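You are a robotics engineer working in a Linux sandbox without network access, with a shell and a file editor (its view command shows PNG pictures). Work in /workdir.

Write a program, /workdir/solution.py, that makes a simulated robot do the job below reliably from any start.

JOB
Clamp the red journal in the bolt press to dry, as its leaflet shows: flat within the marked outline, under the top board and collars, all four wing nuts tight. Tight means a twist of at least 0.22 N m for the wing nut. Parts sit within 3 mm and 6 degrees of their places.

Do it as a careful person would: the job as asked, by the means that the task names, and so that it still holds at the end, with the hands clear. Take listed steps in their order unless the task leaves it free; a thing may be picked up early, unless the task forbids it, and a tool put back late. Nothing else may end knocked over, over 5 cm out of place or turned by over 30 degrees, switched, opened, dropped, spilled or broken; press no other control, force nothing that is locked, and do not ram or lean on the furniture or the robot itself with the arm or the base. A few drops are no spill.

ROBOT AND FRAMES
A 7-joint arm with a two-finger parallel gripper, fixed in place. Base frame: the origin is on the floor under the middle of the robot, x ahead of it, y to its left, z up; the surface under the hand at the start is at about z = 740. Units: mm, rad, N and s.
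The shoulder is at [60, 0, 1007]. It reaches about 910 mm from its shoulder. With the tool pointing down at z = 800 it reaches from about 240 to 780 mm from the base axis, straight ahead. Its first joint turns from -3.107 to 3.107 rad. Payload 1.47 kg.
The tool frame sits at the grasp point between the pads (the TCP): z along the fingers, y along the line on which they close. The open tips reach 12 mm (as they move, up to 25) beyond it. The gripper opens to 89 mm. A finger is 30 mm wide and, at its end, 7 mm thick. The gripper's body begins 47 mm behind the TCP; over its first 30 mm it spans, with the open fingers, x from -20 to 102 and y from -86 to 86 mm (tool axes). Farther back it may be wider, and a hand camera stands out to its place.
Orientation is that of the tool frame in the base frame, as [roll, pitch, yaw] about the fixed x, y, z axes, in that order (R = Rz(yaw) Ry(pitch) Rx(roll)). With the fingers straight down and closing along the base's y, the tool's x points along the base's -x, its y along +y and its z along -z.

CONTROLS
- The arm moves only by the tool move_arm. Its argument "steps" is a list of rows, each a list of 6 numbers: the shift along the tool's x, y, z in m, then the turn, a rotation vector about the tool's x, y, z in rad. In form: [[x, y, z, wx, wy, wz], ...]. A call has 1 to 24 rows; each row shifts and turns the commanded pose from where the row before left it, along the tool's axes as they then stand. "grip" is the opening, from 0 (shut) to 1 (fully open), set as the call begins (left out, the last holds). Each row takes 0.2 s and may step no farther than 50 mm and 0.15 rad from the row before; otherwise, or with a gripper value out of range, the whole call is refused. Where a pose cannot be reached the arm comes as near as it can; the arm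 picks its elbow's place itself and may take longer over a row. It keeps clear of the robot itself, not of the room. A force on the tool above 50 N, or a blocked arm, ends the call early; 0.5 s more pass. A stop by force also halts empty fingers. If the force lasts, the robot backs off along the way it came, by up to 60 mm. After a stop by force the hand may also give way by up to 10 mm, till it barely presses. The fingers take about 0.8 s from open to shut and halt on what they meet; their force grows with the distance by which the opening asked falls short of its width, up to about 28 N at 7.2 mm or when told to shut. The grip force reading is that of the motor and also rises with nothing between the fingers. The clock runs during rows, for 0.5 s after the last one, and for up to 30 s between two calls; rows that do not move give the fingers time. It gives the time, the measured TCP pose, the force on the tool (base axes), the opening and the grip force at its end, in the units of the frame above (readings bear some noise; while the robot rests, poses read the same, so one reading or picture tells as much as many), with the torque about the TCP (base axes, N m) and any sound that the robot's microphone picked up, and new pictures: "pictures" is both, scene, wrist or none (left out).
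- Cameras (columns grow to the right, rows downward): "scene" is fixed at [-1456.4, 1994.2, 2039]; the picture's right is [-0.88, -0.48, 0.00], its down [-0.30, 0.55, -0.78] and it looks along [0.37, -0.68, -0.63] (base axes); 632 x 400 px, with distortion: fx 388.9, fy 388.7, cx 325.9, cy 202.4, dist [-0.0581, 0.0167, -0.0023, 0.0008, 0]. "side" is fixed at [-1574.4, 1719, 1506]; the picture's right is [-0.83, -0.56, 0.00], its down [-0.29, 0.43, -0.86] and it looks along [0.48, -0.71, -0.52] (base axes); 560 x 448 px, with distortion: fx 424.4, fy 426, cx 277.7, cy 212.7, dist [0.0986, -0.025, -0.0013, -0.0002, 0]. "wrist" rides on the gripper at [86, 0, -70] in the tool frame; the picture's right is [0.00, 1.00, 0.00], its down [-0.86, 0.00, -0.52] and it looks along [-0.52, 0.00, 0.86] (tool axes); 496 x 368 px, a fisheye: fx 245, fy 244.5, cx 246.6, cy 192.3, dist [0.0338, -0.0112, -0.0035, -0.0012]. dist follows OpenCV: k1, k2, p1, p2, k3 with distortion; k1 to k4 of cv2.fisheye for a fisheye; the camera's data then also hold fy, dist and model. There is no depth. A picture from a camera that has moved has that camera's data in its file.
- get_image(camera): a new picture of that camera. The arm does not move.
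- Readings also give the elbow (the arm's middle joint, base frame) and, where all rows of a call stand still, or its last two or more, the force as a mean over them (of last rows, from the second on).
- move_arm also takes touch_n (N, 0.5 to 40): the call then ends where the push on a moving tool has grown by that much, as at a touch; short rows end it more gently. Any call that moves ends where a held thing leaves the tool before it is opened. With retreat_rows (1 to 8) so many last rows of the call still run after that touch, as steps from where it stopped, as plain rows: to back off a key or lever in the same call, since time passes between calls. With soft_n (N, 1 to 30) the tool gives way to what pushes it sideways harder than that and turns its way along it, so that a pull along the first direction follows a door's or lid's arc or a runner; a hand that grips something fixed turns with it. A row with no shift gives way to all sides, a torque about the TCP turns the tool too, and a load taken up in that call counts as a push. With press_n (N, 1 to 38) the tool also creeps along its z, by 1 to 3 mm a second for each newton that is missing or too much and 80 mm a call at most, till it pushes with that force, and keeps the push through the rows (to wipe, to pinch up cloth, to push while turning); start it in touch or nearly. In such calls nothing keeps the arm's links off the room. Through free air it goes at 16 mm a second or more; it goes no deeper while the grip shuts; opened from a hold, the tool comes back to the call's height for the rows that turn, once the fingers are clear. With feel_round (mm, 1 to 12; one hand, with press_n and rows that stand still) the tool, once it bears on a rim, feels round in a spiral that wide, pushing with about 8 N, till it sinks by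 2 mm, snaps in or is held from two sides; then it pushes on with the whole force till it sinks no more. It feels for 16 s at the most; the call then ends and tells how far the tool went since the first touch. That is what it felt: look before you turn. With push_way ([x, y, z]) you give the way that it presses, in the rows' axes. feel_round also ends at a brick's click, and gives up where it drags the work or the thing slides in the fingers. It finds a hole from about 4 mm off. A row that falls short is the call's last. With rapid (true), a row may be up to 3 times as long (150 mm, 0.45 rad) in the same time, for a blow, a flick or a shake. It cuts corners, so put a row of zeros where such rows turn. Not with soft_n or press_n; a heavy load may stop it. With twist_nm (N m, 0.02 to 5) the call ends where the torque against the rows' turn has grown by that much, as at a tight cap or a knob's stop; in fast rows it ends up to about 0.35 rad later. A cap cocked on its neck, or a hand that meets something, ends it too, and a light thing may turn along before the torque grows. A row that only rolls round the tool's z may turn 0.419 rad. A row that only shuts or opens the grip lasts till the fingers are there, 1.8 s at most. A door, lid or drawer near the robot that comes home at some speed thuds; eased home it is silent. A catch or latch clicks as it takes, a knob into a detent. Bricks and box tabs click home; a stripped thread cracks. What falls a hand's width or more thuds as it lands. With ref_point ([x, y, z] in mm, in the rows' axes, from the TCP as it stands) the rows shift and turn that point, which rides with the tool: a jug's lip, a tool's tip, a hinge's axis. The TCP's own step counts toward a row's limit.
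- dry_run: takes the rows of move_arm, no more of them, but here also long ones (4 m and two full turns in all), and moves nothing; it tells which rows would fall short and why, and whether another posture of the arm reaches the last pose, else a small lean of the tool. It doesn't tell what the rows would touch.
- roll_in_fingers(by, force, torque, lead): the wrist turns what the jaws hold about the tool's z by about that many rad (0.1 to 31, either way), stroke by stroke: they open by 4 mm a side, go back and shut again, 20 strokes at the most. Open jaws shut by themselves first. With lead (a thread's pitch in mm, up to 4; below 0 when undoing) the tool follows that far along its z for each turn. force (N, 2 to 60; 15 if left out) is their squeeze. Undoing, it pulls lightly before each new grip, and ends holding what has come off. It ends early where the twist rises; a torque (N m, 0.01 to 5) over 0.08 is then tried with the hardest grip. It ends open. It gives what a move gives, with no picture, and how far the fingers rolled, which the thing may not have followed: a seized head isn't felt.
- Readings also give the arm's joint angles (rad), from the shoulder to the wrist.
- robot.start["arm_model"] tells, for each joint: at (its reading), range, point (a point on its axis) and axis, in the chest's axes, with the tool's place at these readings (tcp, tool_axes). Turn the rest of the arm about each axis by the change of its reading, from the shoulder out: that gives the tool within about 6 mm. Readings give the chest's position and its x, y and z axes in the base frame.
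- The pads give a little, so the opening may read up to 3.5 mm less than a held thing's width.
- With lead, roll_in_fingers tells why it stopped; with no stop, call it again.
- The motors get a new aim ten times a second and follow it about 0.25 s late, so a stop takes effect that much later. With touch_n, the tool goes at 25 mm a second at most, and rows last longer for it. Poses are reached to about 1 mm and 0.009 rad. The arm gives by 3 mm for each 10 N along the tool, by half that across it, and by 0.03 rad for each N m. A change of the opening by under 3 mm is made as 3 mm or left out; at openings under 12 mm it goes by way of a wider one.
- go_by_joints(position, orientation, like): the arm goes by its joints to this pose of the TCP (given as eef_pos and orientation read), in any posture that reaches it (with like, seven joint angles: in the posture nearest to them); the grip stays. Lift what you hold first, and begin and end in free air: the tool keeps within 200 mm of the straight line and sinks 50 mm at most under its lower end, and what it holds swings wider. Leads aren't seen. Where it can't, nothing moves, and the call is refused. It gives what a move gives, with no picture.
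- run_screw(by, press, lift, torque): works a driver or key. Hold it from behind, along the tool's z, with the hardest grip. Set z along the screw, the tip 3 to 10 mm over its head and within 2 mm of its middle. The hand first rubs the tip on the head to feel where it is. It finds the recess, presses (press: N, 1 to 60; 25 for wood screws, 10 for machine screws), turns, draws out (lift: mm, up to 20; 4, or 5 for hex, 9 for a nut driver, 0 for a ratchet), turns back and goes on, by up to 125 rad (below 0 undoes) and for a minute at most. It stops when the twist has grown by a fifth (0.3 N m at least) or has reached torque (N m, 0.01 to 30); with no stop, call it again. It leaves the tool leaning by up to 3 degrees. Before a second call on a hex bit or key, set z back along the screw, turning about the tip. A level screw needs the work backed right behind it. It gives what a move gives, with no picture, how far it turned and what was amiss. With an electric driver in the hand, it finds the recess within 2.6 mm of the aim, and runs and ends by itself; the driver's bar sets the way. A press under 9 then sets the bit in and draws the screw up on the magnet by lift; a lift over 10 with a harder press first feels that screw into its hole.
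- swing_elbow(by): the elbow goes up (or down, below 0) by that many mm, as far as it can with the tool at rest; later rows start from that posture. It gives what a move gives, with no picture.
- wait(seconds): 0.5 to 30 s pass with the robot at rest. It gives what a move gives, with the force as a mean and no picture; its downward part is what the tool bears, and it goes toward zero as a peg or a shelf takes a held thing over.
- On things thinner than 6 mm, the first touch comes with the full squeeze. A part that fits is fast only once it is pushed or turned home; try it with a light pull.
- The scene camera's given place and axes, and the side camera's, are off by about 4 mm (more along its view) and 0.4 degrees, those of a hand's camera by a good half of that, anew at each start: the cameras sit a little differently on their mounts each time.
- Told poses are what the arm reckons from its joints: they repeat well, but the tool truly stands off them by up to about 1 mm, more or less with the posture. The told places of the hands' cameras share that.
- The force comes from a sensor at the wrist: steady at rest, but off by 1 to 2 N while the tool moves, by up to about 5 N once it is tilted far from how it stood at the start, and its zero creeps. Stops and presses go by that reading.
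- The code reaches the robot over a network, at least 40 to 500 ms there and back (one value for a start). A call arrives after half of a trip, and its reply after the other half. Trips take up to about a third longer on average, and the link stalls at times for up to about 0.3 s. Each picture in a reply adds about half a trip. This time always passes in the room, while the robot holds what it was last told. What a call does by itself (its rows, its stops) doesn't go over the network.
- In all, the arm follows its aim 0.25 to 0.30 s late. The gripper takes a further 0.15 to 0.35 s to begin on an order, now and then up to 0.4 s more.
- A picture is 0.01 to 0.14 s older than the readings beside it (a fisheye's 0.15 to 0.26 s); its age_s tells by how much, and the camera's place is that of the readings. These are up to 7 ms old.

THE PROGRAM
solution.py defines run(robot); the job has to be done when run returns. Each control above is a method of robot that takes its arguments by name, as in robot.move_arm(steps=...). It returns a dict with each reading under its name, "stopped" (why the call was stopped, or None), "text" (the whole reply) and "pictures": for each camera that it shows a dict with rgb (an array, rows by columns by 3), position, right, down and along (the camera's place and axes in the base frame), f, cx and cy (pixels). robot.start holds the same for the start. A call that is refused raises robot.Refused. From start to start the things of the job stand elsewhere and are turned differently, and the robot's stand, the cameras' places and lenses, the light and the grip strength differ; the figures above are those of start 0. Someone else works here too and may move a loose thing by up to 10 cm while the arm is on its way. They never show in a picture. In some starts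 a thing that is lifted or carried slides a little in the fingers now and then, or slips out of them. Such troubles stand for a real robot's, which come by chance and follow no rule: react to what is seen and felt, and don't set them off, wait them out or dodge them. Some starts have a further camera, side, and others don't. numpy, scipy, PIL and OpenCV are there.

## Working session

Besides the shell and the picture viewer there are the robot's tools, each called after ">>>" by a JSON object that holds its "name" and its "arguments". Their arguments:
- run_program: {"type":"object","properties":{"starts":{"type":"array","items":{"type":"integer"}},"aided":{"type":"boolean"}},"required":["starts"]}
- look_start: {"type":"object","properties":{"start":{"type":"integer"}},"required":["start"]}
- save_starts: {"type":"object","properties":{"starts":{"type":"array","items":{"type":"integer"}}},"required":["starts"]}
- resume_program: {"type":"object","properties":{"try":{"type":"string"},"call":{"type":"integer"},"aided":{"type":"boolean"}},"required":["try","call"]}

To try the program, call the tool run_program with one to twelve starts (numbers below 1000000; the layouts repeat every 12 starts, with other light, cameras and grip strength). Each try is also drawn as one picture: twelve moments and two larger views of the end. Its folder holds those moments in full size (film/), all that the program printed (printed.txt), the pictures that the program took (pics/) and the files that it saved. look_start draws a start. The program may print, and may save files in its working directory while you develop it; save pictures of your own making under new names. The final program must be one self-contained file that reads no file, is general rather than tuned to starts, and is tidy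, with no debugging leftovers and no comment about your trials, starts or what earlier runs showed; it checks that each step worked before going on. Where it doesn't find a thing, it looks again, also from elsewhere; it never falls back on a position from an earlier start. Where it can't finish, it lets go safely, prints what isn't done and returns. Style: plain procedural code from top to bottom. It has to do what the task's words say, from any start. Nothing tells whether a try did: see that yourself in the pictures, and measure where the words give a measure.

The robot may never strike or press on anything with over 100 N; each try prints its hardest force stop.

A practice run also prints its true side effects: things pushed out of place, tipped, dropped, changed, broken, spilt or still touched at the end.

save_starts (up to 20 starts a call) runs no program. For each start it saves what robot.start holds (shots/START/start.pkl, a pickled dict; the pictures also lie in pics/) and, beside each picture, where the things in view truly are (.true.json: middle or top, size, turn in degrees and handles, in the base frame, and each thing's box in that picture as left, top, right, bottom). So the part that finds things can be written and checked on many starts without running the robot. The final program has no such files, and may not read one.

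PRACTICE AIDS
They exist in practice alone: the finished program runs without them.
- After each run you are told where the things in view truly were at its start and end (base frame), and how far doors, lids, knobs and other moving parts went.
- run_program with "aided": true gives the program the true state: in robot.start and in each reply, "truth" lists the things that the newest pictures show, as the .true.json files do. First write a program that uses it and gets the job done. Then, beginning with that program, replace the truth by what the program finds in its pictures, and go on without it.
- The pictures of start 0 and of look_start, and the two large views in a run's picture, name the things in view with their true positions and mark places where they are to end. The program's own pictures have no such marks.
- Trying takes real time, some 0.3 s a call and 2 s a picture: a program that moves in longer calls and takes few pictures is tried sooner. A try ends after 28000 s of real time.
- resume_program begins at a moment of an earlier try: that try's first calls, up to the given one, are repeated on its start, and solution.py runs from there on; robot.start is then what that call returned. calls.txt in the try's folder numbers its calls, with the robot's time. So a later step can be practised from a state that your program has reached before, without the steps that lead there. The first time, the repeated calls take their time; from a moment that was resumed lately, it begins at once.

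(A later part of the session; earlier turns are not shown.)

```bash
cd /workdir && cat src/a_head* src/b_arm* src/c_see* src/d_map*
```

```text
"""Clamp the red journal in the bolt press: journal, top board, four collars, four wing nuts.

All lengths are in mm. A pose is a 4 x 4 matrix in the base frame. The origin of a thing lies in
the middle of its underside, that of the press on top of its base.
"""
from functools import lru_cache
from itertools import product
from types import SimpleNamespace

import cv2
import numpy as np
from scipy.optimize import least_squares, minimize
from scipy.spatial.transform import Rotation

TABLE = 740
BASE_HEIGHT = 34
BOLTS = np.array([[94, 48, 0], [-94, -48, 0], [94, -48, 0], [-94, 48, 0]], float)
BOLT_LENGTH = 65
PITCH = 1.25
JOURNAL = (148, 106, 24)
REST, REST_WALLS = (120, 70, 8), (120, 50, 32)
BOARD = (224, 136, 16)
HANDLE = (90, 20, 28)
BOARD_TOP = JOURNAL[2] + BOARD[2]
COLLAR_RADIUS, COLLAR_HEIGHT = 12, 12
COLLAR_TOP = BOARD_TOP + COLLAR_HEIGHT
HUB_RADIUS, HUB_HEIGHT = 8.4, 12.5
WING = [(8, 3), (13, 4.5), (20.5, 16.5), (19, 21), (15.5, 22.3), (11, 20), (7.5, 12.5)]
WING_THICKNESS = 5
NUT_SINKS = 6
PINCH_HEIGHT = 15
TWIST = 0.3
HOVER = 55
EASY_REACH = 520
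# A finger from its tip back, in blocks: half width, thickness, and where the block begins and ends.
FINGER = [(15, 8, 0, 4), (15, 11, 4, 11), (15, 15, 11, 42), (17, 28, 42, 53), (20, 41, 53, 100)]

# Ways to hold the shut fingertips against a part: the hand's tilt, and the place across the tips that meets the part.
SLIDING_LEANS = [(0, 0), (0, -11), (0, 11), (0.15, 13), (-0.15, -13), (0.3, 15), (-0.3, -15),
                 (0.3, -15), (-0.3, 15), (0.6, -15), (0.9, -15)]

CELL = 2
MAP_X, MAP_Y = np.arange(160, 1060, CELL), np.arange(-700, 700, CELL)
CLUTTER_HEIGHT, SWING_HEIGHT = 75, 170
LEAFLET_HEIGHT, LEAFLET_SLOPE = 270, 1.5
UP = np.array([0, 0, 1.0])
STILL = [0.0] * 6

S = SimpleNamespace()


class Setback(Exception):
    """Something didn't go as planned; the step is begun again after a fresh look round."""


# ---------------------------------------------------------------- geometry

def pose(place=(0, 0, 0), turn=(0, 0, 0)):
    T = np.eye(4)
    T[:3, :3] = cv2.Rodrigues(np.array(turn, float))[0]
    T[:3, 3] = place
    return T


def level(x, y, z, yaw=0.0):
    return pose((x, y, z), (0, 0, yaw))


def tool_pose(place, yaw, tilt=0.0):
    """Fingers down, the camera's side toward yaw; a tilt swings the fingers toward that side."""
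    return level(*place, yaw) @ pose(turn=(np.pi, 0, 0)) @ pose(turn=(0, tilt, 0))


def shifted(T, by):
    return pose(by) @ T


def raised(T, by):
    return shifted(T, by * UP)


def apply(T, points):
    return np.asarray(points, float) @ T[:3, :3].T + T[:3, 3]


def inverse(T):
    return np.linalg.inv(T)


def heading(T, axis=0):
    return np.arctan2(T[1, axis], T[0, axis])


def wrap(angle, period=2 * np.pi):
    return (angle + period / 2) % period - period / 2


def apart(A, B):
    return np.linalg.norm(A[:2, 3] - B[:2, 3])


def azimuth(place):
    return np.arctan2(place[1], place[0] - S.arm.points[0, 0])


def toward(yaw):
    return np.array([np.cos(yaw), np.sin(yaw), 0])


def turn_between(A, B):
    return cv2.Rodrigues(A[:3, :3].T @ B[:3, :3])[0].ravel()


def blend(A, B, share):
    return shifted(A @ pose(turn=share * turn_between(A, B)), share * (B - A)[:3, 3])


def lattice(xs, ys, zs):
    return np.array(list(product(xs, ys, zs)), float)


def circle(radius, z, count=12, x=0.0, y=0.0):
    a = np.arange(count) * 2 * np.pi / count
    return np.c_[x + radius * np.cos(a), y + radius * np.sin(a), np.full(count, z)]


def cylinder(radius, low, high, x=0.0, y=0.0):
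    return np.r_[circle(radius, low, 24, x, y), circle(radius, high, 24, x, y)]


def box(size, low=0.0):
    return lattice((-size[0] / 2, size[0] / 2), (-size[1] / 2, size[1] / 2), (low, low + size[2]))


def skin(*spans):
    """Points all over the faces of a box, 7 mm apart at most."""
    points = lattice(*[np.linspace(a, b, int(abs(b - a) // 7) + 2) for a, b in spans])
    return points[((points == points.min(0)) | (points == points.max(0))).any(1)]


# ---------------------------------------------------------------- shapes

COLLAR = [cylinder(COLLAR_RADIUS, 0, COLLAR_HEIGHT)]
NUT = [cylinder(HUB_RADIUS, 0, HUB_HEIGHT)] + [
    np.array([(side * x, y * WING_THICKNESS / 2, z) for x, z in WING for y in (1, -1)]) for side in (1, -1)]
SHAPES = dict(collar=COLLAR, nut=NUT, board=[box(BOARD), box(HANDLE, BOARD[2])],
              journal=[box((JOURNAL[0], JOURNAL[2], JOURNAL[1]))])
MIDDLES = dict(collar=6, nut=10)
# How a part can rest: the tip of its axis from upright, and its roll about that axis.
RESTING = dict(collar=[(1.57, 0)], nut=[(0, 0), (1.57, 0), (1.57, 0.3), (1.57, -0.3), (2.12, 0), (3.14, 0)])


def tip_length(opening):
    """How far the fingertips reach beyond the TCP; they swing on 55 mm links."""
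    return np.sqrt(55 ** 2 - (opening / 2 - 9) ** 2) - 29.3


def finger_blocks(opening):
    tip, half = tip_length(opening), opening / 2
    return [skin((-wide, wide), (side * half, side * (half + thick)), (tip - back, tip - front))
            for side in (1, -1)
            for wide, thick, front, back in FINGER]


@lru_cache
def hand_points(opening):
    body, camera = skin((-38, 38), (-54, 54), (-150, -74)), skin((38, 102), (-30, 30), (-115, -58))
    return np.vstack(finger_blocks(opening) + [body, camera])


# ---------------------------------------------------------------- the arm's joints

def learn_arm(start):
    model = start['arm_model']
    chest, tool = pose(start['chest position']), pose(model['tcp'])
    chest[:3, :3], tool[:3, :3] = np.transpose(start['chest axes']), np.transpose(model['tool_axes'])
    axes = np.array(model['axis']) @ chest[:3, :3].T
    axes /= np.linalg.norm(axes, axis=1)[:, None]
    low, high = np.transpose(model['range'])
    S.arm = SimpleNamespace(at=np.array(model['at']), low=low + 0.12, high=high - 0.12, axes=axes,
                            points=apply(chest, model['point']), tool=chest @ tool)
    S.arm.home = solve(tool_pose((450, 0, TABLE + 330), 0), [0, -0.3, 0, 2.1, 0, 1.3, 0])


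def forward(joints):
    """The tool's pose, and a point on each joint's axis and that axis."""
    T, points, axes = np.eye(4), np.empty((7, 3)), np.empty((7, 3))
    for i, turn in enumerate(joints - S.arm.at):
        points[i], axes[i] = apply(T, S.arm.points[i]), T[:3, :3] @ S.arm.axes[i]
        T[:3, :3] = T[:3, :3] @ cv2.Rodrigues(S.arm.axes[i] * turn)[0]
        T[:3, 3] = points[i] - T[:3, :3] @ S.arm.points[i]
    return T @ S.arm.tool, points, axes


def solve(target, joints):
    """Joint angles for a pose, found from the given ones, with the elbow kept up; or None."""
    joints = np.array(joints, float)
    for step in range(50):
        T, points, axes = forward(joints)
        miss = np.r_[(target - T)[:3, 3] / 300, T[:3, :3] @ turn_between(T, target)]
        J = np.vstack([np.cross(axes, T[:3, 3] - points).T / 300, axes.T])
        back = J.T @ np.linalg.inv(J @ J.T + 1e-3 * np.eye(6))
        elbow_up = -0.3 * joints * np.eye(7)[2] * (step < 30)
        change = back @ (miss - J @ elbow_up) + elbow_up
        joints += change / max(1, np.abs(change).max() / 0.4)
        joints[:6] = np.clip(joints, S.arm.low, S.arm.high)[:6]
        if np.abs(np.r_[miss, change]).max() < 2e-3:
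            break
    return joints if np.abs(miss).max() < 3e-3 else None


def follow(target, joints):
    """Joint angles for a pose near by in the same posture; or None."""
    found = solve(target, joints)
    return found if found is not None and np.abs(found - joints).max() < 1.1 else None


def postures(target):
    """The ways of reaching a pose, as (awkwardness, joint angles), the easiest first."""
    shoulder, elbow, wrist = S.arm.points[1::2]
    near, far = apply(inverse(S.arm.tool), wrist), apply(inverse(target), shoulder)
    stretch = np.hypot(far[2] - near[2], np.hypot(*far[:2]) - np.hypot(*near[:2]))
    if stretch > np.linalg.norm(elbow - shoulder) + np.linalg.norm(wrist - elbow) or np.hypot(*target[:2, 3]) < 255:
        return []
    found = []
    for forearm, bend in ((0, 1.1), (1.5, 1.1), (-1.5, 1.1), (0, -0.6)):
        q = solve(target, [azimuth(target[:3, 3]), 0.2, 0, 1.9, forearm, bend, 0])
        if q is None:
            continue
        q[6] = wrap(q[6])
        if S.arm.low[6] < q[6] < S.arm.high[6] and abs(q[2]) < 0.6 and abs(q[4]) < 2.2:
            strain = (2 * abs(q[2]) + 3 * max(0, q[3] - 2.7, 1.0 - q[3]) + 0.3 * abs(q[4]) + 0.5 * (q[5] < 0.2)
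                      + max(0, abs(q[6]) - 2.2))
            found.append((strain + 0.12 * np.abs(q - S.joints).sum(), q))
    return sorted(found, key=lambda posture: posture[0])


def link_points(joints):
    """Points round the underside of the forearm and the wrist."""
    points = forward(joints)[1]
    spine = np.r_[np.linspace(points[3], points[5], 7), np.linspace(points[5], points[6], 4)]
    return (spine[:, None] + np.r_[circle(56, -10, 12), circle(36, -44, 8), [[0, 0, -56]]]).reshape(-1, 3)


# ---------------------------------------------------------------- pictures

def blur(image, sigma):
    return cv2.GaussianBlur(image, (0, 0), sigma)


def ramp(image, zero, one):
    return np.clip((image - zero) / (one - zero), 0, 1)


def disc(radius):
    return cv2.getStructuringElement(cv2.MORPH_ELLIPSE, (2 * radius + 1, 2 * radius + 1))


def tones(smooth):
    """Each pixel's shade, warmth and yellowness against those of the wood."""
    r, g, b = cv2.split(np.log(smooth + 8))
    tone, glare = np.dstack([(r + g) / 2, r - g, g - b]), smooth[..., 0] > 250
    wood = ((tone > (4, 0, 0.2)) & (tone < (6, 0.6, 0.8))).all(2) & ((r - g > 0.12) | glare)
    usual = np.median(tone[wood], 0) if wood.any() else np.array([5.2, 0.22, 0.36])
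    sound = wood & ~glare & (tone[..., 0] > usual[0] - 0.3)
    if sound.any():
        usual[1:] = np.median(tone[sound], 0)[1:]
    return cv2.split(np.float32(tone - usual))


def colour_maps(rgb):
    """How much each pixel looks like each material, judged against the wood around it."""
    smooth = blur(rgb.astype(np.float32), 0.6)
    shade, warm, yellow = tones(smooth)
    pale = np.maximum(-warm, 0)
    # Glare cuts off the red of bright wood, and then its green; what is missing is put back.
    red_cut, green_cut, _ = cv2.split(ramp(smooth, 244, 252))
    yellow += green_cut * ramp(yellow, -0.22, -0.15) * np.maximum(-yellow, 0)
    warm += red_cut * np.maximum(np.minimum(yellow, 0) / 2 - warm, 0)
    timber = ramp(np.abs(warm + yellow), 0.3, 0.2) * ramp(np.abs(warm - yellow), 0.16, 0.1) * ramp(shade, -0.9, -0.6)
    light = shade - blur(shade * timber, 18) / (blur(timber, 18) + 0.02)
    mat = ramp(warm, -0.27, -0.35) * ramp(light, 0.2, 0.1)
    grey = ramp(warm + yellow, -0.1, -0.34) * ramp(warm, 0.0, -0.06) * (1 - mat)
    gold = ramp(yellow, 0.08, 0.5)
    brass = cv2.morphologyEx(np.maximum(gold, ramp(light + pale, 0.25, 0.6)), cv2.MORPH_CLOSE, disc(1))
    groove = cv2.morphologyEx(light, cv2.MORPH_BLACKHAT, disc(4))
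    black = grey * ramp(light, -0.2, -0.45)
    return dict(light=light, grey=grey, black=black, sooty=np.maximum(black, ramp(light, -0.6, -0.9) * (1 - gold)),
                white=grey * ramp(light, -0.35, -0.15), gold=gold, brass=brass, metal=np.maximum(grey, brass),
                bench=np.maximum(timber, mat), dark=ramp(light, -0.25, -0.9), red=ramp(warm - yellow, 0.1, 0.35),
                line=ramp(groove, 0.04, 0.4) * blur(timber, 2))


def project(view, points):
    camera = view.camera @ S.camera_fix
    c = (np.asarray(points, float) - camera[:3, 3]) @ camera[:3, :3]
    radius = np.hypot(c[..., 0], c[..., 1]) + 1e-9
    angle = np.minimum(np.arctan2(radius, c[..., 2]), 1.5)
    bent = angle * np.polyval([*view.dist[::-1], 1], angle ** 2)
    return c[..., :2] * (bent / radius)[..., None] * view.focal + view.middle


def silhouette(view, solids, corner=(0, 0), size=None, zoom=1):
    """The picture of some convex solids, each given by its corners."""
    mask = np.zeros(view.seen.shape if size is None else size[::-1] * zoom, np.uint8)
    for solid in solids:
        hull = cv2.convexHull(np.float32((project(view, solid) - corner + 0.5) * zoom - 0.5))
        cv2.fillConvexPoly(mask, np.int32(np.round(hull * 16)), 1, shift=4)
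    return mask


def make_view(picture, tool, opening):
    camera = np.eye(4)
    camera[:3] = np.transpose([picture[key] for key in ('right', 'down', 'along', 'position')])
    view = SimpleNamespace(camera=camera, dist=picture['dist'][:4], middle=np.array([picture['cx'], picture['cy']]),
                           focal=np.array([picture['f'], picture['fy']]), seen=np.ones(picture['rgb'].shape[:2]))
    rows, columns = np.indices(view.seen.shape)
    inside = np.hypot(columns - view.middle[0], rows - view.middle[1]) < 1.05 * view.focal[0]
    above_body = rows < view.middle[1] + 0.57 * view.focal[1]
    fingers = cv2.dilate(silhouette(view, [apply(tool, block) for block in finger_blocks(opening)]), disc(2))
    view.seen = np.float32(inside & above_body & (fingers == 0))
    view.maps = colour_maps(picture['rgb'])
    return view


def sample(image, pixels):
    return cv2.remap(image, np.float32(pixels), None, cv2.INTER_LINEAR)


def plan_pixels(view, xs, ys, z):
    """Where the points of a level grid lie in a picture."""
    return project(view, np.stack(np.meshgrid(xs, ys, [z], indexing='ij'), -1)[:, :, 0])


# ---------------------------------------------------------------- fitting shapes to pictures

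def climb(score, count):
    """The parameters near zero with the highest score, and that score."""
    best = np.zeros(count)
    for scale in (1, 0.4):
        simplex = best + scale * np.vstack([np.zeros(count), np.eye(count)])
        found = minimize(lambda x: -score(x), best, method='Nelder-Mead',
                         options=dict(initial_simplex=simplex, xatol=0.03, fatol=np.inf))
        best = found.x
    return best, -found.fun


def frame_points(half_x, half_y, z):
    return np.r_[lattice(np.linspace(5 - half_x, half_x - 5, 15), (-half_y, half_y), [z]),
                 lattice((-half_x, half_x), np.linspace(5 - half_y, half_y - 5, 11), [z])]


def round_bolts(radius, z, count):
    return np.vstack([circle(radius, z, count, x, y) for x, y, _ in BOLTS])


# Marks are (colour map, points at one height, weight): where a thing shows that colour and where not.
OUTLINE_MARKS = [('line', frame_points(76, 55, 0), 1),
                 ('line', np.r_[frame_points(73, 52, 0), frame_points(79, 58, 0)], -1)]
BOLT_MARKS = [('grey', round_bolts(2, z, 4), 0.5) for z in (46, 60)] + [('grey', round_bolts(11, 56, 8), -1)]
HANDLE_MARKS = [('dark', frame_points(41, 6, 40), 1), ('red', frame_points(41, 6, 40), 1),
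                ('dark', frame_points(56, 26, 30), -1), ('bench', frame_points(56, 26, 30), 1),
                ('bench', frame_points(80, 55, 16), 1)]
BOARD_MARKS = HANDLE_MARKS + [('line', round_bolts(2, 16, 4), 1), ('line', round_bolts(9, 16, 8), -1)]
CLOSED_MARKS = [(colour, points + JOURNAL[2] * UP, weight) for colour, points, weight in HANDLE_MARKS] + [
    ('metal', round_bolts(2, z, 4), 1) for z in (48, 61)]
HOLE_MARKS = [('dark', round_bolts(3.9, 16, 12), 1), ('dark', round_bolts(6.3, 16, 12), -1)]
STANDING_MARKS = [('red', lattice(np.linspace(-68, 68, 12), [0], [z]), 0.5) for z in (55, 80)] + [
    ('red', lattice(np.linspace(-68, 68, 12), (-11, 11), [104]), 1),
    ('red', lattice(np.linspace(-68, 68, 6), (-30, 30), [112]), -0.5),
    ('red', lattice((-86, 86), (-11, 0, 11), [90]), -1)]
EDGE_MARKS = [('red', lattice(np.linspace(-72.5, 72.5, 24), (-10.5, 10.5), [106]), 1),
              ('red', lattice(np.linspace(-72, 72, 24), (-14, -6.5, 6.5, 14), [106]), -1),
              ('red', lattice((-72.5, 72.5), (-10.5, 10.5), [106]), 0.3),
              ('red', lattice((-75.5, 75.5), (-10.5, 10.5), [106]), -0.3)]
COVER_MARKS = [('red', frame_points(73, 52, 24), 1), ('red', frame_points(75, 54, 24), -1),
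               ('red', frame_points(55, 35, 24), 1)]
COLLAR_MARKS = [('black', circle(8.5, COLLAR_TOP, 16), 1)]
BORE_MARKS = [('light', circle(8.5, COLLAR_HEIGHT, 16), 1), ('light', circle(2, COLLAR_HEIGHT, 8), -1)]
HUB_MARKS = [('brass', circle(6.3, HUB_HEIGHT, 16), 1)]


def marks_score(views, marks, T):
    total = 0
    for view, (colour, points, weight) in product(views, marks):
        pixels = project(view, apply(T, points))[None]
        total += weight * np.mean(sample(view.maps[colour], pixels) * sample(view.seen, pixels))
    return total / len(views)


def scan(views, marks, guess, reach, swing=np.pi / 2, taken=()):
    """The best level pose within reach and swing of the guess, but not near those taken, and its score."""
    cell = 2.0 if reach > 30 else 1.0
    n, rim = int(reach / cell), int(135 / cell)
    offsets = np.arange(-n - rim, n + rim + 1) * cell
    layers = []
    for colour, points, weight in marks:
        shown = cover = 0
        for view in views:
            pixels = plan_pixels(view, guess[0, 3] + offsets, guess[1, 3] + offsets, guess[2, 3] + points[0, 2])
            shown = shown + sample(view.maps[colour] * view.seen, pixels)
            cover = cover + sample(view.seen, pixels)
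        layers.append(shown / np.maximum(cover, 1) * np.float32(weight / len(points)))
    best, barred = (None, -np.inf), np.zeros((2 * n + 1, 2 * n + 1), np.float32)
    for T in taken:
        cv2.circle(barred, np.int32((T - guess)[1::-1, 3] / cell + n).tolist(), int(100 / cell), -9, -1)
    for yaw in heading(guess) + np.arange(-swing, swing + 1e-6, cell / 70):
        total = barred.copy()
        for layer, (_, points, _) in zip(layers, marks):
            for i, j, _ in np.int32(np.round(apply(level(0, 0, 0, yaw), points) / cell)) + rim:
                total += layer[i:i + 2 * n + 1, j:j + 2 * n + 1]
        i, j = np.unravel_index(total.argmax(), total.shape)
        if total[i, j] > best[1]:
            best = (level(*(guess[:3, 3] + [(i - n) * cell, (j - n) * cell, 0]), yaw), total[i, j])
    return best


def refine(views, marks, guess, steps=(1, 1, 0, 0, 0, 0.01)):
    """Fits a pose finely; steps has a size for each of its shifts and turns that is free to change."""
    free = np.diag(steps)[np.flatnonzero(steps)]

    def moved(x):
        return guess @ pose(*np.split(x @ free, 2))

    x, score = climb(lambda x: marks_score(views, marks, moved(x)), len(free))
    return moved(x), score


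def locate(view, marks, guess, reach=25, swing=0.25):
    return refine([view], marks, scan([view], marks, guess, reach, swing)[0])


def fit_solids(view, colour, solids, guess, turn_step):
    """Slides solids about until their silhouette covers the colour best; gives the pose and the overlap."""
    pixels = project(view, apply(guess, np.vstack(solids)))
    corner = np.floor(pixels.min(0)) - 14
    size = np.int32(np.ceil(pixels.max(0)) + 14 - corner)
    zoom = 3
    grid = np.float32(np.dstack(np.indices(size[::-1] * zoom)[::-1]) + 0.5) / zoom - 0.5 + corner
    seen = sample(view.seen, grid)
    shown = sample(view.maps[colour], grid) * seen
    gain = shown - seen / 2

    def moved(x):
        return level(*guess[:3, 3] + [2 * x[0], 2 * x[1], 0], turn_step * x[2:].sum()) @ shifted(guess, -guess[:3, 3])

    def drawn(x):
        return silhouette(view, [apply(moved(x), solid) for solid in solids], corner, size, zoom)

    def score(x):
        mask = drawn(x)
        return cv2.mean(gain, mask)[0] * cv2.countNonZero(mask)

    x, _ = climb(score, 3 if turn_step else 2)
    mask = drawn(x)
    around = cv2.dilate(mask, disc(3 * zoom))
    overlap = (shown * mask).sum() / max(np.maximum(shown * around, mask * seen).sum(), mask.sum() / 2, 1)
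    return moved(x), overlap


def calibrate(views, press):
    """Finds how the camera sits on its mount from views of the outline from all sides."""
    corners = box((152, 110, 0))
    pixels = []
    for view in views:
        rough, _ = scan([view], OUTLINE_MARKS, press, 14, 0.06)
        pixels.append(project(view, apply(refine([view], OUTLINE_MARKS, rough, (1, 1, 2, 0, 0, 0.01))[0], corners)))

    def misses(x):
        S.camera_fix = pose(x[:3], x[3:6] / 200)
        outline = apply(press @ level(x[6], x[7], 0, x[8] / 100), corners)
        return np.r_[np.ravel([project(view, outline) - seen for view, seen in zip(views, pixels)]), x[:6] / 10]

    x = least_squares(misses, np.zeros(9), loss='soft_l1', f_scale=0.4).x
    return press @ level(x[6], x[7], 0, x[8] / 100), np.median(np.abs(misses(x)))


# ---------------------------------------------------------------- loose parts and obstacles

def large_patches(mask, least):
    _, labels, stats, _ = cv2.connectedComponentsWithStats(np.uint8(mask), connectivity=4)
    return np.float32((stats[labels, cv2.CC_STAT_AREA] >= least) & (labels > 0))


def map_clutter(views):
    """Heights of whatever else stands on the table: all that no view shows as bare table."""
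    bare = paper = False
    for view in views:
        pixels = plan_pixels(view, MAP_X, MAP_Y, S.table)
        bench = cv2.morphologyEx(view.maps['bench'] * view.seen, cv2.MORPH_CLOSE, disc(1))
        bare = bare | (sample(large_patches(bench > 0.5, 9000), pixels) > 0.5)
        paper = paper | (sample(large_patches(view.maps['white'] * view.seen > 0.5, 1200), pixels) > 0.5)
    taken = cv2.morphologyEx(np.uint8(~bare), cv2.MORPH_OPEN, disc(9))
    # Leaflets stand at the back of the table, and lean back from their front edges.
    paper &= MAP_X[:, None] > 600
    leaflets = cv2.dilate(cv2.morphologyEx(np.uint8(paper), cv2.MORPH_CLOSE, disc(30)), disc(5)) & taken
    depth = cv2.dilate(np.float32(np.cumsum(leaflets, 0) * CELL), np.ones((1, 41)))
    slope = np.minimum(8 + LEAFLET_SLOPE * depth, LEAFLET_HEIGHT)
    return np.float32(taken * np.maximum(slope, CLUTTER_HEIGHT * (1 - leaflets)))


def past_press(view, floor):
    """The view without the pixels in which the press may hide a part that lies on a floor of that height."""
    solids = [np.maximum(solid, (floor + 10) * UP + (-1e4, -1e4, 0))
              for solid in press_solids() if solid[:, 2].max() > floor + 10]
    return SimpleNamespace(**dict(vars(view), seen=view.seen * (1 - silhouette(view, solids))))


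def spot_parts(views):
    """Patches on the table, the top board or its handle that may be parts, as (kind, place, its best views)."""
    floors = np.full((len(MAP_X), len(MAP_Y)), S.table, np.float32)
    for solid in (apply(S.press, solid + JOURNAL[2] * UP) for solid in SHAPES['board'] if S.board_on):
        paint(floors, solid, solid[:, 2].max())
    places = np.dstack([*np.meshgrid(MAP_X, MAP_Y, indexing='ij'), floors])
    pixels, weights = [np.float32(project(view, places + 8 * UP)) for view in views], []
    for view, at in zip(views, pixels):
        rays = view.camera[:3, 3] - places
        seen = sum((floors == floor) * sample(past_press(view, floor).seen, at) for floor in np.unique(floors))
        weights.append(seen * (400 * rays[..., 2] / (rays ** 2).sum(2)) ** 2)
    cover = np.maximum(sum(weights), 0.1)
    plan = {colour: sum(sample(view.maps[colour], at) * weight / cover
                        for view, at, weight in zip(views, pixels, weights))
            for colour in ('bench', 'black', 'brass', 'gold')}
    bench = np.float32(np.where(cover > 0.1, plan['bench'], floors > S.table))
    elsewhere = cv2.erode(S.clutter, disc(2))
    paint(elsewhere, apply(S.rest, box(REST)), 1)
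    spots = []
    for kind, colour, core, radius in (('collar', 'black', 'black', 24), ('nut', 'brass', 'gold', 33)):
        strength = blur(plan[colour], 2.5) * (blur(plan[core], 2.5) > 0.1)
        for i, j in np.argwhere((strength > 0.3) & (strength == cv2.dilate(strength, disc(7))) & (elsewhere == 0)):
            around = sample(bench, circle(radius / CELL, 0, 24, j, i)[None, :, :2]).mean()
            if around > 0.5 and np.hypot(*places[i, j, :2]) > 250:
                best = [k for k in np.argsort([-weight[i, j] for weight in weights])[:3] if weights[k][i, j] > 0]
                spots.append((strength[i, j], kind, places[i, j], [views[k] for k in best]))
    return [spot[1:] for spot in sorted(spots, key=lambda spot: -spot[0])]


def resting_poses(kind, place):
    """The ways in which a part can rest with its middle over a place, each turned all round."""
    ways = []
    for tip, roll in RESTING[kind]:
        T = pose(turn=(tip, 0, 0)) @ level(0, 0, -MIDDLES[kind], roll)
        T = raised(T, -apply(T, np.vstack(SHAPES[kind]))[:, 2].min())
        ways.append([level(*place, yaw) @ T for yaw in np.arange(0, 2 * np.pi if tip else np.pi, np.pi / 8)])
    return ways


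def is_upright(T):
    return T[2, 2] > 0.9


def fit_part(view, kind, place):
    """The pose of a part near a place, and by how much its match with the picture is better than it has to be."""
    view = past_press(view, place[2])
    colour, least, reach = ('brass', 0.5, 30) if kind == 'nut' else ('sooty', 0.68, 24)
    if kind == 'collar':
        T, overlap = fit_solids(view, 'grey', [circle(COLLAR_RADIUS, COLLAR_HEIGHT, 24)], level(*place), 0)
        if marks_score([view], BORE_MARKS, T) > 0.4:
            return T, overlap - 0.55

    def rough(T):
        mask = silhouette(view, [apply(T, solid) for solid in SHAPES[kind]]) * np.uint8(view.seen)
        return (cv2.mean(view.maps[colour], mask)[0] - 0.5) * cv2.countNonZero(mask)

    tried = [T for poses in resting_poses(kind, place) for T in sorted(poses, key=rough)[-2:]]
    T, overlap = max((fit_solids(view, colour, SHAPES[kind], T, 0.15) for T in tried), key=lambda fit: fit[1])
    beside = marks_score([view], [(colour, circle(reach, 0, 24), 1)], pose(apply(T, (0, 0, MIDDLES[kind]))))
    return T, overlap - beside / 2 - least
```

```bash
cd /workdir && cat src/e_move* src/f_find*
```

```text
# ---------------------------------------------------------------- keeping clear

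def press_solids():
    solids = [box((*BOARD[:2], BASE_HEIGHT), -BASE_HEIGHT)] + [cylinder(4, 0, BOLT_LENGTH, x, y) for x, y, _ in BOLTS]
    if S.journal_in:
        solids.append(box(JOURNAL))
    if S.board_on:
        solids += [box(BOARD, JOURNAL[2]), box(HANDLE, BOARD_TOP)]
    solids += [cylinder(COLLAR_RADIUS, 0, COLLAR_TOP, *BOLTS[i, :2]) for i in S.collars]
    solids += [cylinder(21, 0, BOLT_LENGTH + 16, *BOLTS[i, :2]) for i in S.nuts]
    return [apply(S.press, solid) for solid in solids]


def paint(heights, solid, value):
    cells = np.int32(np.round((solid[:, [1, 0]] - (MAP_Y[0], MAP_X[0])) / CELL))
    cv2.fillConvexPoly(heights, cv2.convexHull(cells), value)


def map_obstacles(without=None, margin=6):
    """The height of everything on the table but the thing that is being handled, with a margin round it all."""
    solids = press_solids() + [apply(S.rest, box(REST, -REST[2])), apply(S.rest, box(REST_WALLS))]
    for thing in S.loose:
        if thing is not without:
            solids += [apply(thing.pose, solid) for solid in SHAPES[thing.kind]]
    heights = np.full((len(MAP_X), len(MAP_Y)), S.table, np.float32)
    for solid in sorted(solids, key=lambda solid: solid[:, 2].max()):
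        paint(heights, solid, solid[:, 2].max())
    if margin >= 0:
        heights, clutter = cv2.dilate(heights, np.ones((3, 3))), cv2.dilate(S.clutter, disc(margin // CELL))
    else:
        clutter = cv2.erode(S.clutter, disc(-margin // CELL))
    S.heights = np.maximum(heights, S.table + clutter)


def map_at(grid, points):
    i = np.clip(np.int32((points[:, 0] - MAP_X[0]) / CELL + 0.5), 0, len(MAP_X) - 1)
    j = np.clip(np.int32((points[:, 1] - MAP_Y[0]) / CELL + 0.5), 0, len(MAP_Y) - 1)
    return grid[i, j]


def clearance(points):
    return (points[:, 2] - map_at(S.heights, points)).min()


def hand_is_clear(tool, openings):
    return all(clearance(apply(tool, hand_points(opening))) > 0.5 for opening in openings)


def room_on(floor):
    """How far each cell of a level surface lies from its edges and from what stands on it."""
    return cv2.distanceTransform(np.uint8(np.abs(S.heights - floor) < 1), cv2.DIST_L2, 3) * CELL


def choose(options, openings, rise=50):
    """The cheapest of the (cost, tool pose, ...) options that is clear and has a clear way to it from above."""
    found = []
    for cost, tool, *details in sorted(options, key=lambda option: option[0]):
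        if not hand_is_clear(tool, openings):
            continue
        for strain, joints in postures(tool):
            if found and cost + strain >= found[-1][0]:
                break
            above = follow(raised(tool, rise), joints)
            if above is not None and clearance(link_points(joints)) > 5 and plan_route(raised(tool, rise), above):
                found.append((cost + strain, (tool, above, *details)))
        if found and cost > found[-1][0] - 0.3:
            break
    if not found:
        raise Setback('no clear way to reach it')
    return found[-1][1]


# ---------------------------------------------------------------- moving

def note(reply):
    S.reply = reply
    S.tool = pose(reply['eef_pos'], Rotation.from_euler('xyz', reply['orientation']).as_rotvec())
    S.joints, S.opening = np.array(reply['joint angles']), reply['gripper_width']
    if S.held and S.opening < S.held.width - 2.5:
        raise Setback(f'the {S.held.kind} slipped in the fingers')
    return reply['stopped']


def send(rows, **options):
    """Runs the rows; tells why they were stopped, if so."""
    for first in range(0, len(rows), 24):
        stopped = note(S.robot.move_arm(steps=rows[first:first + 24], **options))
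        if stopped:
            return stopped
    return None


def rows_to(target, step):
    shift, turn = (target - S.tool)[:3, 3], turn_between(S.tool, target)
    count = int(max(np.linalg.norm(shift) / step, np.linalg.norm(turn) / 0.13)) + 1
    return [np.r_[blend(S.tool, target, i / count)[:3, :3].T @ shift / count / 1000, turn / count].tolist()
            for i in range(count)]


def move_to(target, step=35):
    if send(rows_to(target, step)):
        raise Setback('the hand met something')


def settle_at(target):
    """Moves to a pose and takes up what the arm falls short of it."""
    for _ in range(2):
        send(rows_to(target, 25) + [STILL])
        if np.abs(target - S.tool)[:3, 3].max() < 0.45 and np.linalg.norm(turn_between(S.tool, target)) < 0.008:
            break


def feel_to(target, step=4, force=4):
    """Moves gently to a pose; tells whether a touch ended the move before it."""
    for _ in range(4):
        before = S.tool
        if not send(rows_to(target, step), touch_n=force):
            return False
        if np.linalg.norm((S.tool - before)[:3, 3]) < 1.2:
            break
    return True


def open_to(opening):
    S.held = None
    send([STILL], grip=opening / 89)


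def shut(least=0):
    """Shuts the fingers, to the least opening at most; gives the width at which they come to rest."""
    send([STILL], grip=max(least, 0) / 89)
    for _ in range(3):
        if S.reply['gripper_force'] > 15:
            break
        send([STILL])
    return S.opening


def moving_points():
    points = hand_points(round(S.opening))
    return np.r_[points, S.held.points] if S.held else points


def line_clearance(A, B):
    return min(clearance(apply(blend(A, B, share), moving_points())) for share in np.linspace(0.2, 0.8, 7))


def swing_clearance(first, last):
    return min(min(clearance(apply(forward(q)[0], moving_points())) - 15, clearance(link_points(q)) + 5)
               for q in np.linspace(first, last, 16))


def rise_to_swing(tool):
    return max(0, S.table + SWING_HEIGHT - apply(tool, moving_points())[:, 2].min())


def lifts(tool, joints, last_resorts=()):
    """Clear poses over this one from which the arm may swing, the best first; as (pose, joint angles)."""
    rise = rise_to_swing(tool)
    for share, pull in ((1, 0), (1, 50), (1, 100), (1, 170), (0.6, 100), (0.6, 0), *last_resorts):
        over = shifted(tool, share * rise * UP - pull * toward(azimuth(tool[:3, 3])))
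        if pull and (np.hypot(*over[:2, 3]) < 350 or line_clearance(tool, over) < 3):
            continue
        q = follow(over, joints) if share else joints
        if q is not None and not (share and any(np.abs(q - shunned).max() < 0.1 for shunned in S.shunned)):
            yield over, q


def plan_route(target, joints):
    """The pose to lift to and the postures to swing through till over a target; or None if no way is clear."""
    if np.abs(joints - S.joints).max() < 0.45 and line_clearance(S.tool, target) > 15:
        return S.tool, []
    for via in ([], [S.arm.home]):
        for (start, first), (_, last) in product(lifts(S.tool, S.joints, [(0.3, 50), (0, 0)]), lifts(target, joints)):
            stops = [first, *via, last]
            if min(map(swing_clearance, stops, stops[1:])) > 0:
                return start, stops[1:]
    return None


def go_by_joints(joints):
    """Tells whether the robot found a way to that posture."""
    target = forward(joints)[0]
    orientation = Rotation.from_matrix(target[:3, :3]).as_euler('xyz').tolist()
    try:
        reply = S.robot.go_by_joints(position=target[:3, 3].tolist(), orientation=orientation, like=joints.tolist())
    except S.robot.Refused:
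        return False
    if note(reply):
        raise Setback('the arm was stopped on its way')
    return True


def swing_to(joints):
    """Goes to a posture, in stages if it is refused or so low that it mustn't sag; tells whether it got there."""
    target, gap, halfway = forward(joints)[0], np.abs(joints - S.joints).max(), (S.joints + joints) / 2
    if (gap < 0.8 or max(rise_to_swing(S.tool), rise_to_swing(target)) < 10) and go_by_joints(joints):
        return True
    if gap < 0.4:
        move_to(target)
        return True
    return swing_to(halfway) and np.abs(S.joints - halfway).max() < min(0.5, 0.4 * gap) and swing_to(joints)


def travel(target, joints):
    """Goes to a pose in free air: straight if it is close by, else up, over by the joints, and down."""
    route = plan_route(target, joints)
    if not route:
        raise Setback('no clear way there')
    start, stops = route
    if np.abs(start - S.tool).max() > 3:
        move_to(start)
    for stop in stops:
        if not swing_to(stop):
            S.shunned.append(stop)
            raise Setback('the arm finds no way there')
    if np.abs(target - S.tool).max() > 1 or not stops:
        move_to(target)


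# ---------------------------------------------------------------- looking

def look():
    send([STILL], pictures='wrist')
    return make_view(S.reply['pictures']['wrist'], S.tool, S.opening)


def camera_at(place, yaw, tilt):
    return tool_pose(place, yaw, tilt) @ pose(-S.lens)


def look_from(poses):
    travel(*choose([(0.2 * rank, tool) for rank, tool in enumerate(poses)], [round(S.opening)], 0))
    return look()


def look_down_on(place, distance=220, yaws=None):
    """A picture of a place from as nearly straight above, and as nearly that far, as the arm can get."""
    yaws = azimuth(place) + np.array([0, 0.8, -0.8]) if yaws is None else yaws
    return look_from([camera_at(place + far * (np.cos(lean) * UP - np.sin(lean) * toward(yaw)), yaw, lean + 0.25)
                      for lean in (0, -0.2, 0.2, 0.45, 0.7) for far in (distance, distance + 70) for yaw in yaws])


# ---------------------------------------------------------------- finding things

def survey():
    """Pictures of the whole table; every round takes them from other places."""
    shift_x, shift_y = ((0, 0), (20, 110), (10, -110))[S.surveys % 3]
    S.surveys += 1
    open_to(0)
    stations = [(420, 0, 0.3), (420, 280, 0.3), (660, 280, 0.5), (660, 0, 0.5), (640, -300, 0.5), (420, -300, 0.3)]
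    return [look_from([camera_at((x + shift_x - back, y + shift_y, S.table + 390), np.arctan2(y, 900), tilt)
                       for back in (0, 60, 120)]) for x, y, tilt in stations]


def find(views, marks, height, least, name, taken=()):
    place, score = scan(views, marks, level(560, -40, height), 460, taken=taken)
    if score < least:
        raise Setback(f"the {name} isn't to be seen")
    return place


def find_press(views):
    height = S.table + BASE_HEIGHT
    if S.board_on:
        place = find(views, CLOSED_MARKS, height, 2.5, 'press')
    else:
        place = find(views, BOLT_MARKS + OUTLINE_MARKS, height, 0.35, 'press')
    end_for_end = abs(wrap(heading(place) - heading(S.press))) > np.pi / 2
    S.press = place @ level(0, 0, 0, np.pi * end_for_end)


def fittings(bolts):
    """What shows of some bolts and of the collars and nuts on them, in the press's frame."""
    solids = []
    for bolt in bolts:
        x, y, _ = BOLTS[bolt]
        shank = cylinder(4, BOARD_TOP + 1 if S.board_on else 21, BOLT_LENGTH - 2.5, x, y)
        solids.append(np.r_[shank, circle(3, BOLT_LENGTH, 24, x, y)])
        if bolt in S.collars:
            solids.append(circle(COLLAR_RADIUS, COLLAR_TOP, 24, x, y))
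        if bolt in S.nuts:
            solids += [apply(level(x, y, S.nuts[bolt].height, S.nuts[bolt].yaw), solid) for solid in NUT]
    return solids


def new_nut(height):
    """The record of a nut on a bolt: its height, its wings' yaw and its felt offset, in the press's frame."""
    return SimpleNamespace(height=height, yaw=0.0, offset=np.zeros(3), started=False, tight=False)


def inspect_bolt(view, bolt):
    """Notes whether a bolt bears a collar and a nut, and how that nut's wings stand."""
    foot = S.press @ pose(BOLTS[bolt])
    nut = S.nuts.pop(bolt, new_nut(BOLT_LENGTH - NUT_SINKS))

    def match(yaw, colour='brass'):
        solids = [apply(foot @ level(0, 0, nut.height, yaw), solid) for solid in NUT]
        return cv2.mean(view.maps[colour], silhouette(view, solids))[0]

    nut.yaw = max(np.arange(0, np.pi, 0.05), key=match)
    hub = marks_score([view], HUB_MARKS, raised(foot, nut.height))
    if match(nut.yaw, 'gold') > (0.08 if nut.started else 0.2) and (nut.started or hub > 0.45):
        S.nuts[bolt] = nut
    elif marks_score([view], COLLAR_MARKS, foot) > 0.35:
        S.collars.add(bolt)
    else:
        S.collars.discard(bolt)


def bolts_offset(view, bolts):
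    """Makes sure that some bolts stand where they stood; gives how far off they look."""
    press, overlap = fit_solids(view, 'metal' if S.nuts.keys() & bolts else 'grey', fittings(bolts), S.press, 0)
    if overlap < 0.42 or apart(press, S.press) > 7:
        raise Setback("the press isn't where it was")
    return (press - S.press)[:3, 3]


def fit_press(view):
    S.press, _ = scan([view], CLOSED_MARKS if S.board_on else BOLT_MARKS, S.press, 20, 0.2)
    if S.board_on:
        S.press, _ = fit_solids(view, 'metal', fittings(range(4)), S.press, 0.02)
        for bolt in range(4):
            inspect_bolt(view, bolt)
    S.press, overlap = fit_solids(view, 'metal' if S.nuts else 'grey', fittings(range(4)), S.press, 0.02)
    if overlap < 0.4:
        raise Setback("the press isn't where it was")


def measure_press():
    """Looks at the press from above, places it by its bolts and notes what they bear; gives the picture."""
    yaws = heading(S.press) + np.array([0.5, -0.5]) * np.pi + (0, 0.3, -0.3)[S.surveys % 3]
    view = look_down_on(S.press[:3, 3] + 30 * UP, 210, yaws)
    fit_press(view)
    for nut in S.nuts.values():
        nut.offset = np.zeros(3)
    map_obstacles()
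    return view


def new_thing(kind, T, floor, doubt=0):
    """The record of a loose thing: its pose, the height of what bears it, and how doubtful it looks."""
    return SimpleNamespace(kind=kind, pose=T, floor=floor, doubt=doubt)


def middle_of(part):
    return apply(part.pose, (0, 0, MIDDLES[part.kind]))


def find_parts(views):
    """All loose collars and nuts."""
    parts = []
    for kind, place, best_views in spot_parts(views):
        if all(np.linalg.norm(middle_of(other)[:2] - place[:2]) > 12 for other in parts):
            T, match = max((fit_part(view, kind, place) for view in best_views), key=lambda fit: fit[1])
            part = new_thing(kind, T, place[2], max(0, 0.12 - match))
            if match > 0 and all(np.linalg.norm(middle_of(part) - middle_of(other)) > 14 for other in parts):
                parts.append(part)
    return parts


def take_stock():
    """Finds everything anew."""
    views = survey()
    S.clutter = map_clutter(views)
    find_press(views)
    S.loose = []
    if not S.journal_in:
        S.rest = find(views, STANDING_MARKS, S.table + REST[2], 0.6, 'standing journal')
        S.loose.append(new_thing('journal', S.rest, S.table))
    if not S.board_on:
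        board = find(views, BOARD_MARKS, S.table, 2.3, 'top board', (S.rest, S.press))
        S.loose.append(new_thing('board', board, S.table))
    paint(S.clutter, apply(S.rest, box((190, 110, 0))), 0)
    paint(S.clutter, apply(S.press, box((260, 170, 0))), 0)
    map_obstacles()
    if S.calibrated:
        views.append(measure_press())
    parts = find_parts(views)
    if S.board_on and sum(not part.doubt for part in parts) + len(S.collars) + len(S.nuts) < 8:
        sides = apply(S.press, [(170, 0, 0), (0, 125, 0), (-170, 0, 0), (0, -125, 0)])
        parts = find_parts(views + [look_down_on(side) for side in sides])
    S.loose += parts
    map_obstacles()


def loose(kind):
    things = [thing for thing in S.loose if thing.kind == kind]
    if not things:
        raise Setback(f'no {kind} is to be seen')
    return things


def measure_bench():
    """Feels the height of the press's base, and calibrates the camera on the outline."""
    middle = S.press[:3, 3]
    views = [look_from([camera_at(middle + (100 - 50 * tilt) * toward(yaw) + 220 * UP, yaw, tilt)
                        for tilt in (0, 0.2, 0.4)]) for yaw in azimuth(middle) + np.array([2.35, 0.8, -0.8, -2.35])]
    press, miss = calibrate(views, S.press)
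    if miss > 0.5:
        S.camera_fix = np.eye(4)
        raise Setback("the outline isn't seen clearly")
    tool, joints = choose([(abs(turn), tool_pose(middle + (tip_length(0) + 12) * UP, azimuth(middle) + turn))
                           for turn in np.arange(-2, 2.1, 0.5)], [0])
    travel(raised(tool, 50), joints)
    move_to(tool)
    if not feel_to(raised(tool, -25), step=1.5, force=3):
        raise Setback("the press isn't under the fingers")
    press[2, 3] = S.tool[2, 3] - tip_length(0)
    move_to(raised(tool, 50))
    S.table = press[2, 3] - BASE_HEIGHT
    S.press = calibrate(views, press)[0]
    # Lit from one side, the bare bolts look shifted a little toward the light.
    bolts = [fit_solids(view, 'grey', fittings(range(4)), S.press, 0.02)[0] for view in views]
    S.glint = np.clip(np.median(bolts - S.press, 0)[:3, 3], -1, 1)
    S.calibrated = True
```

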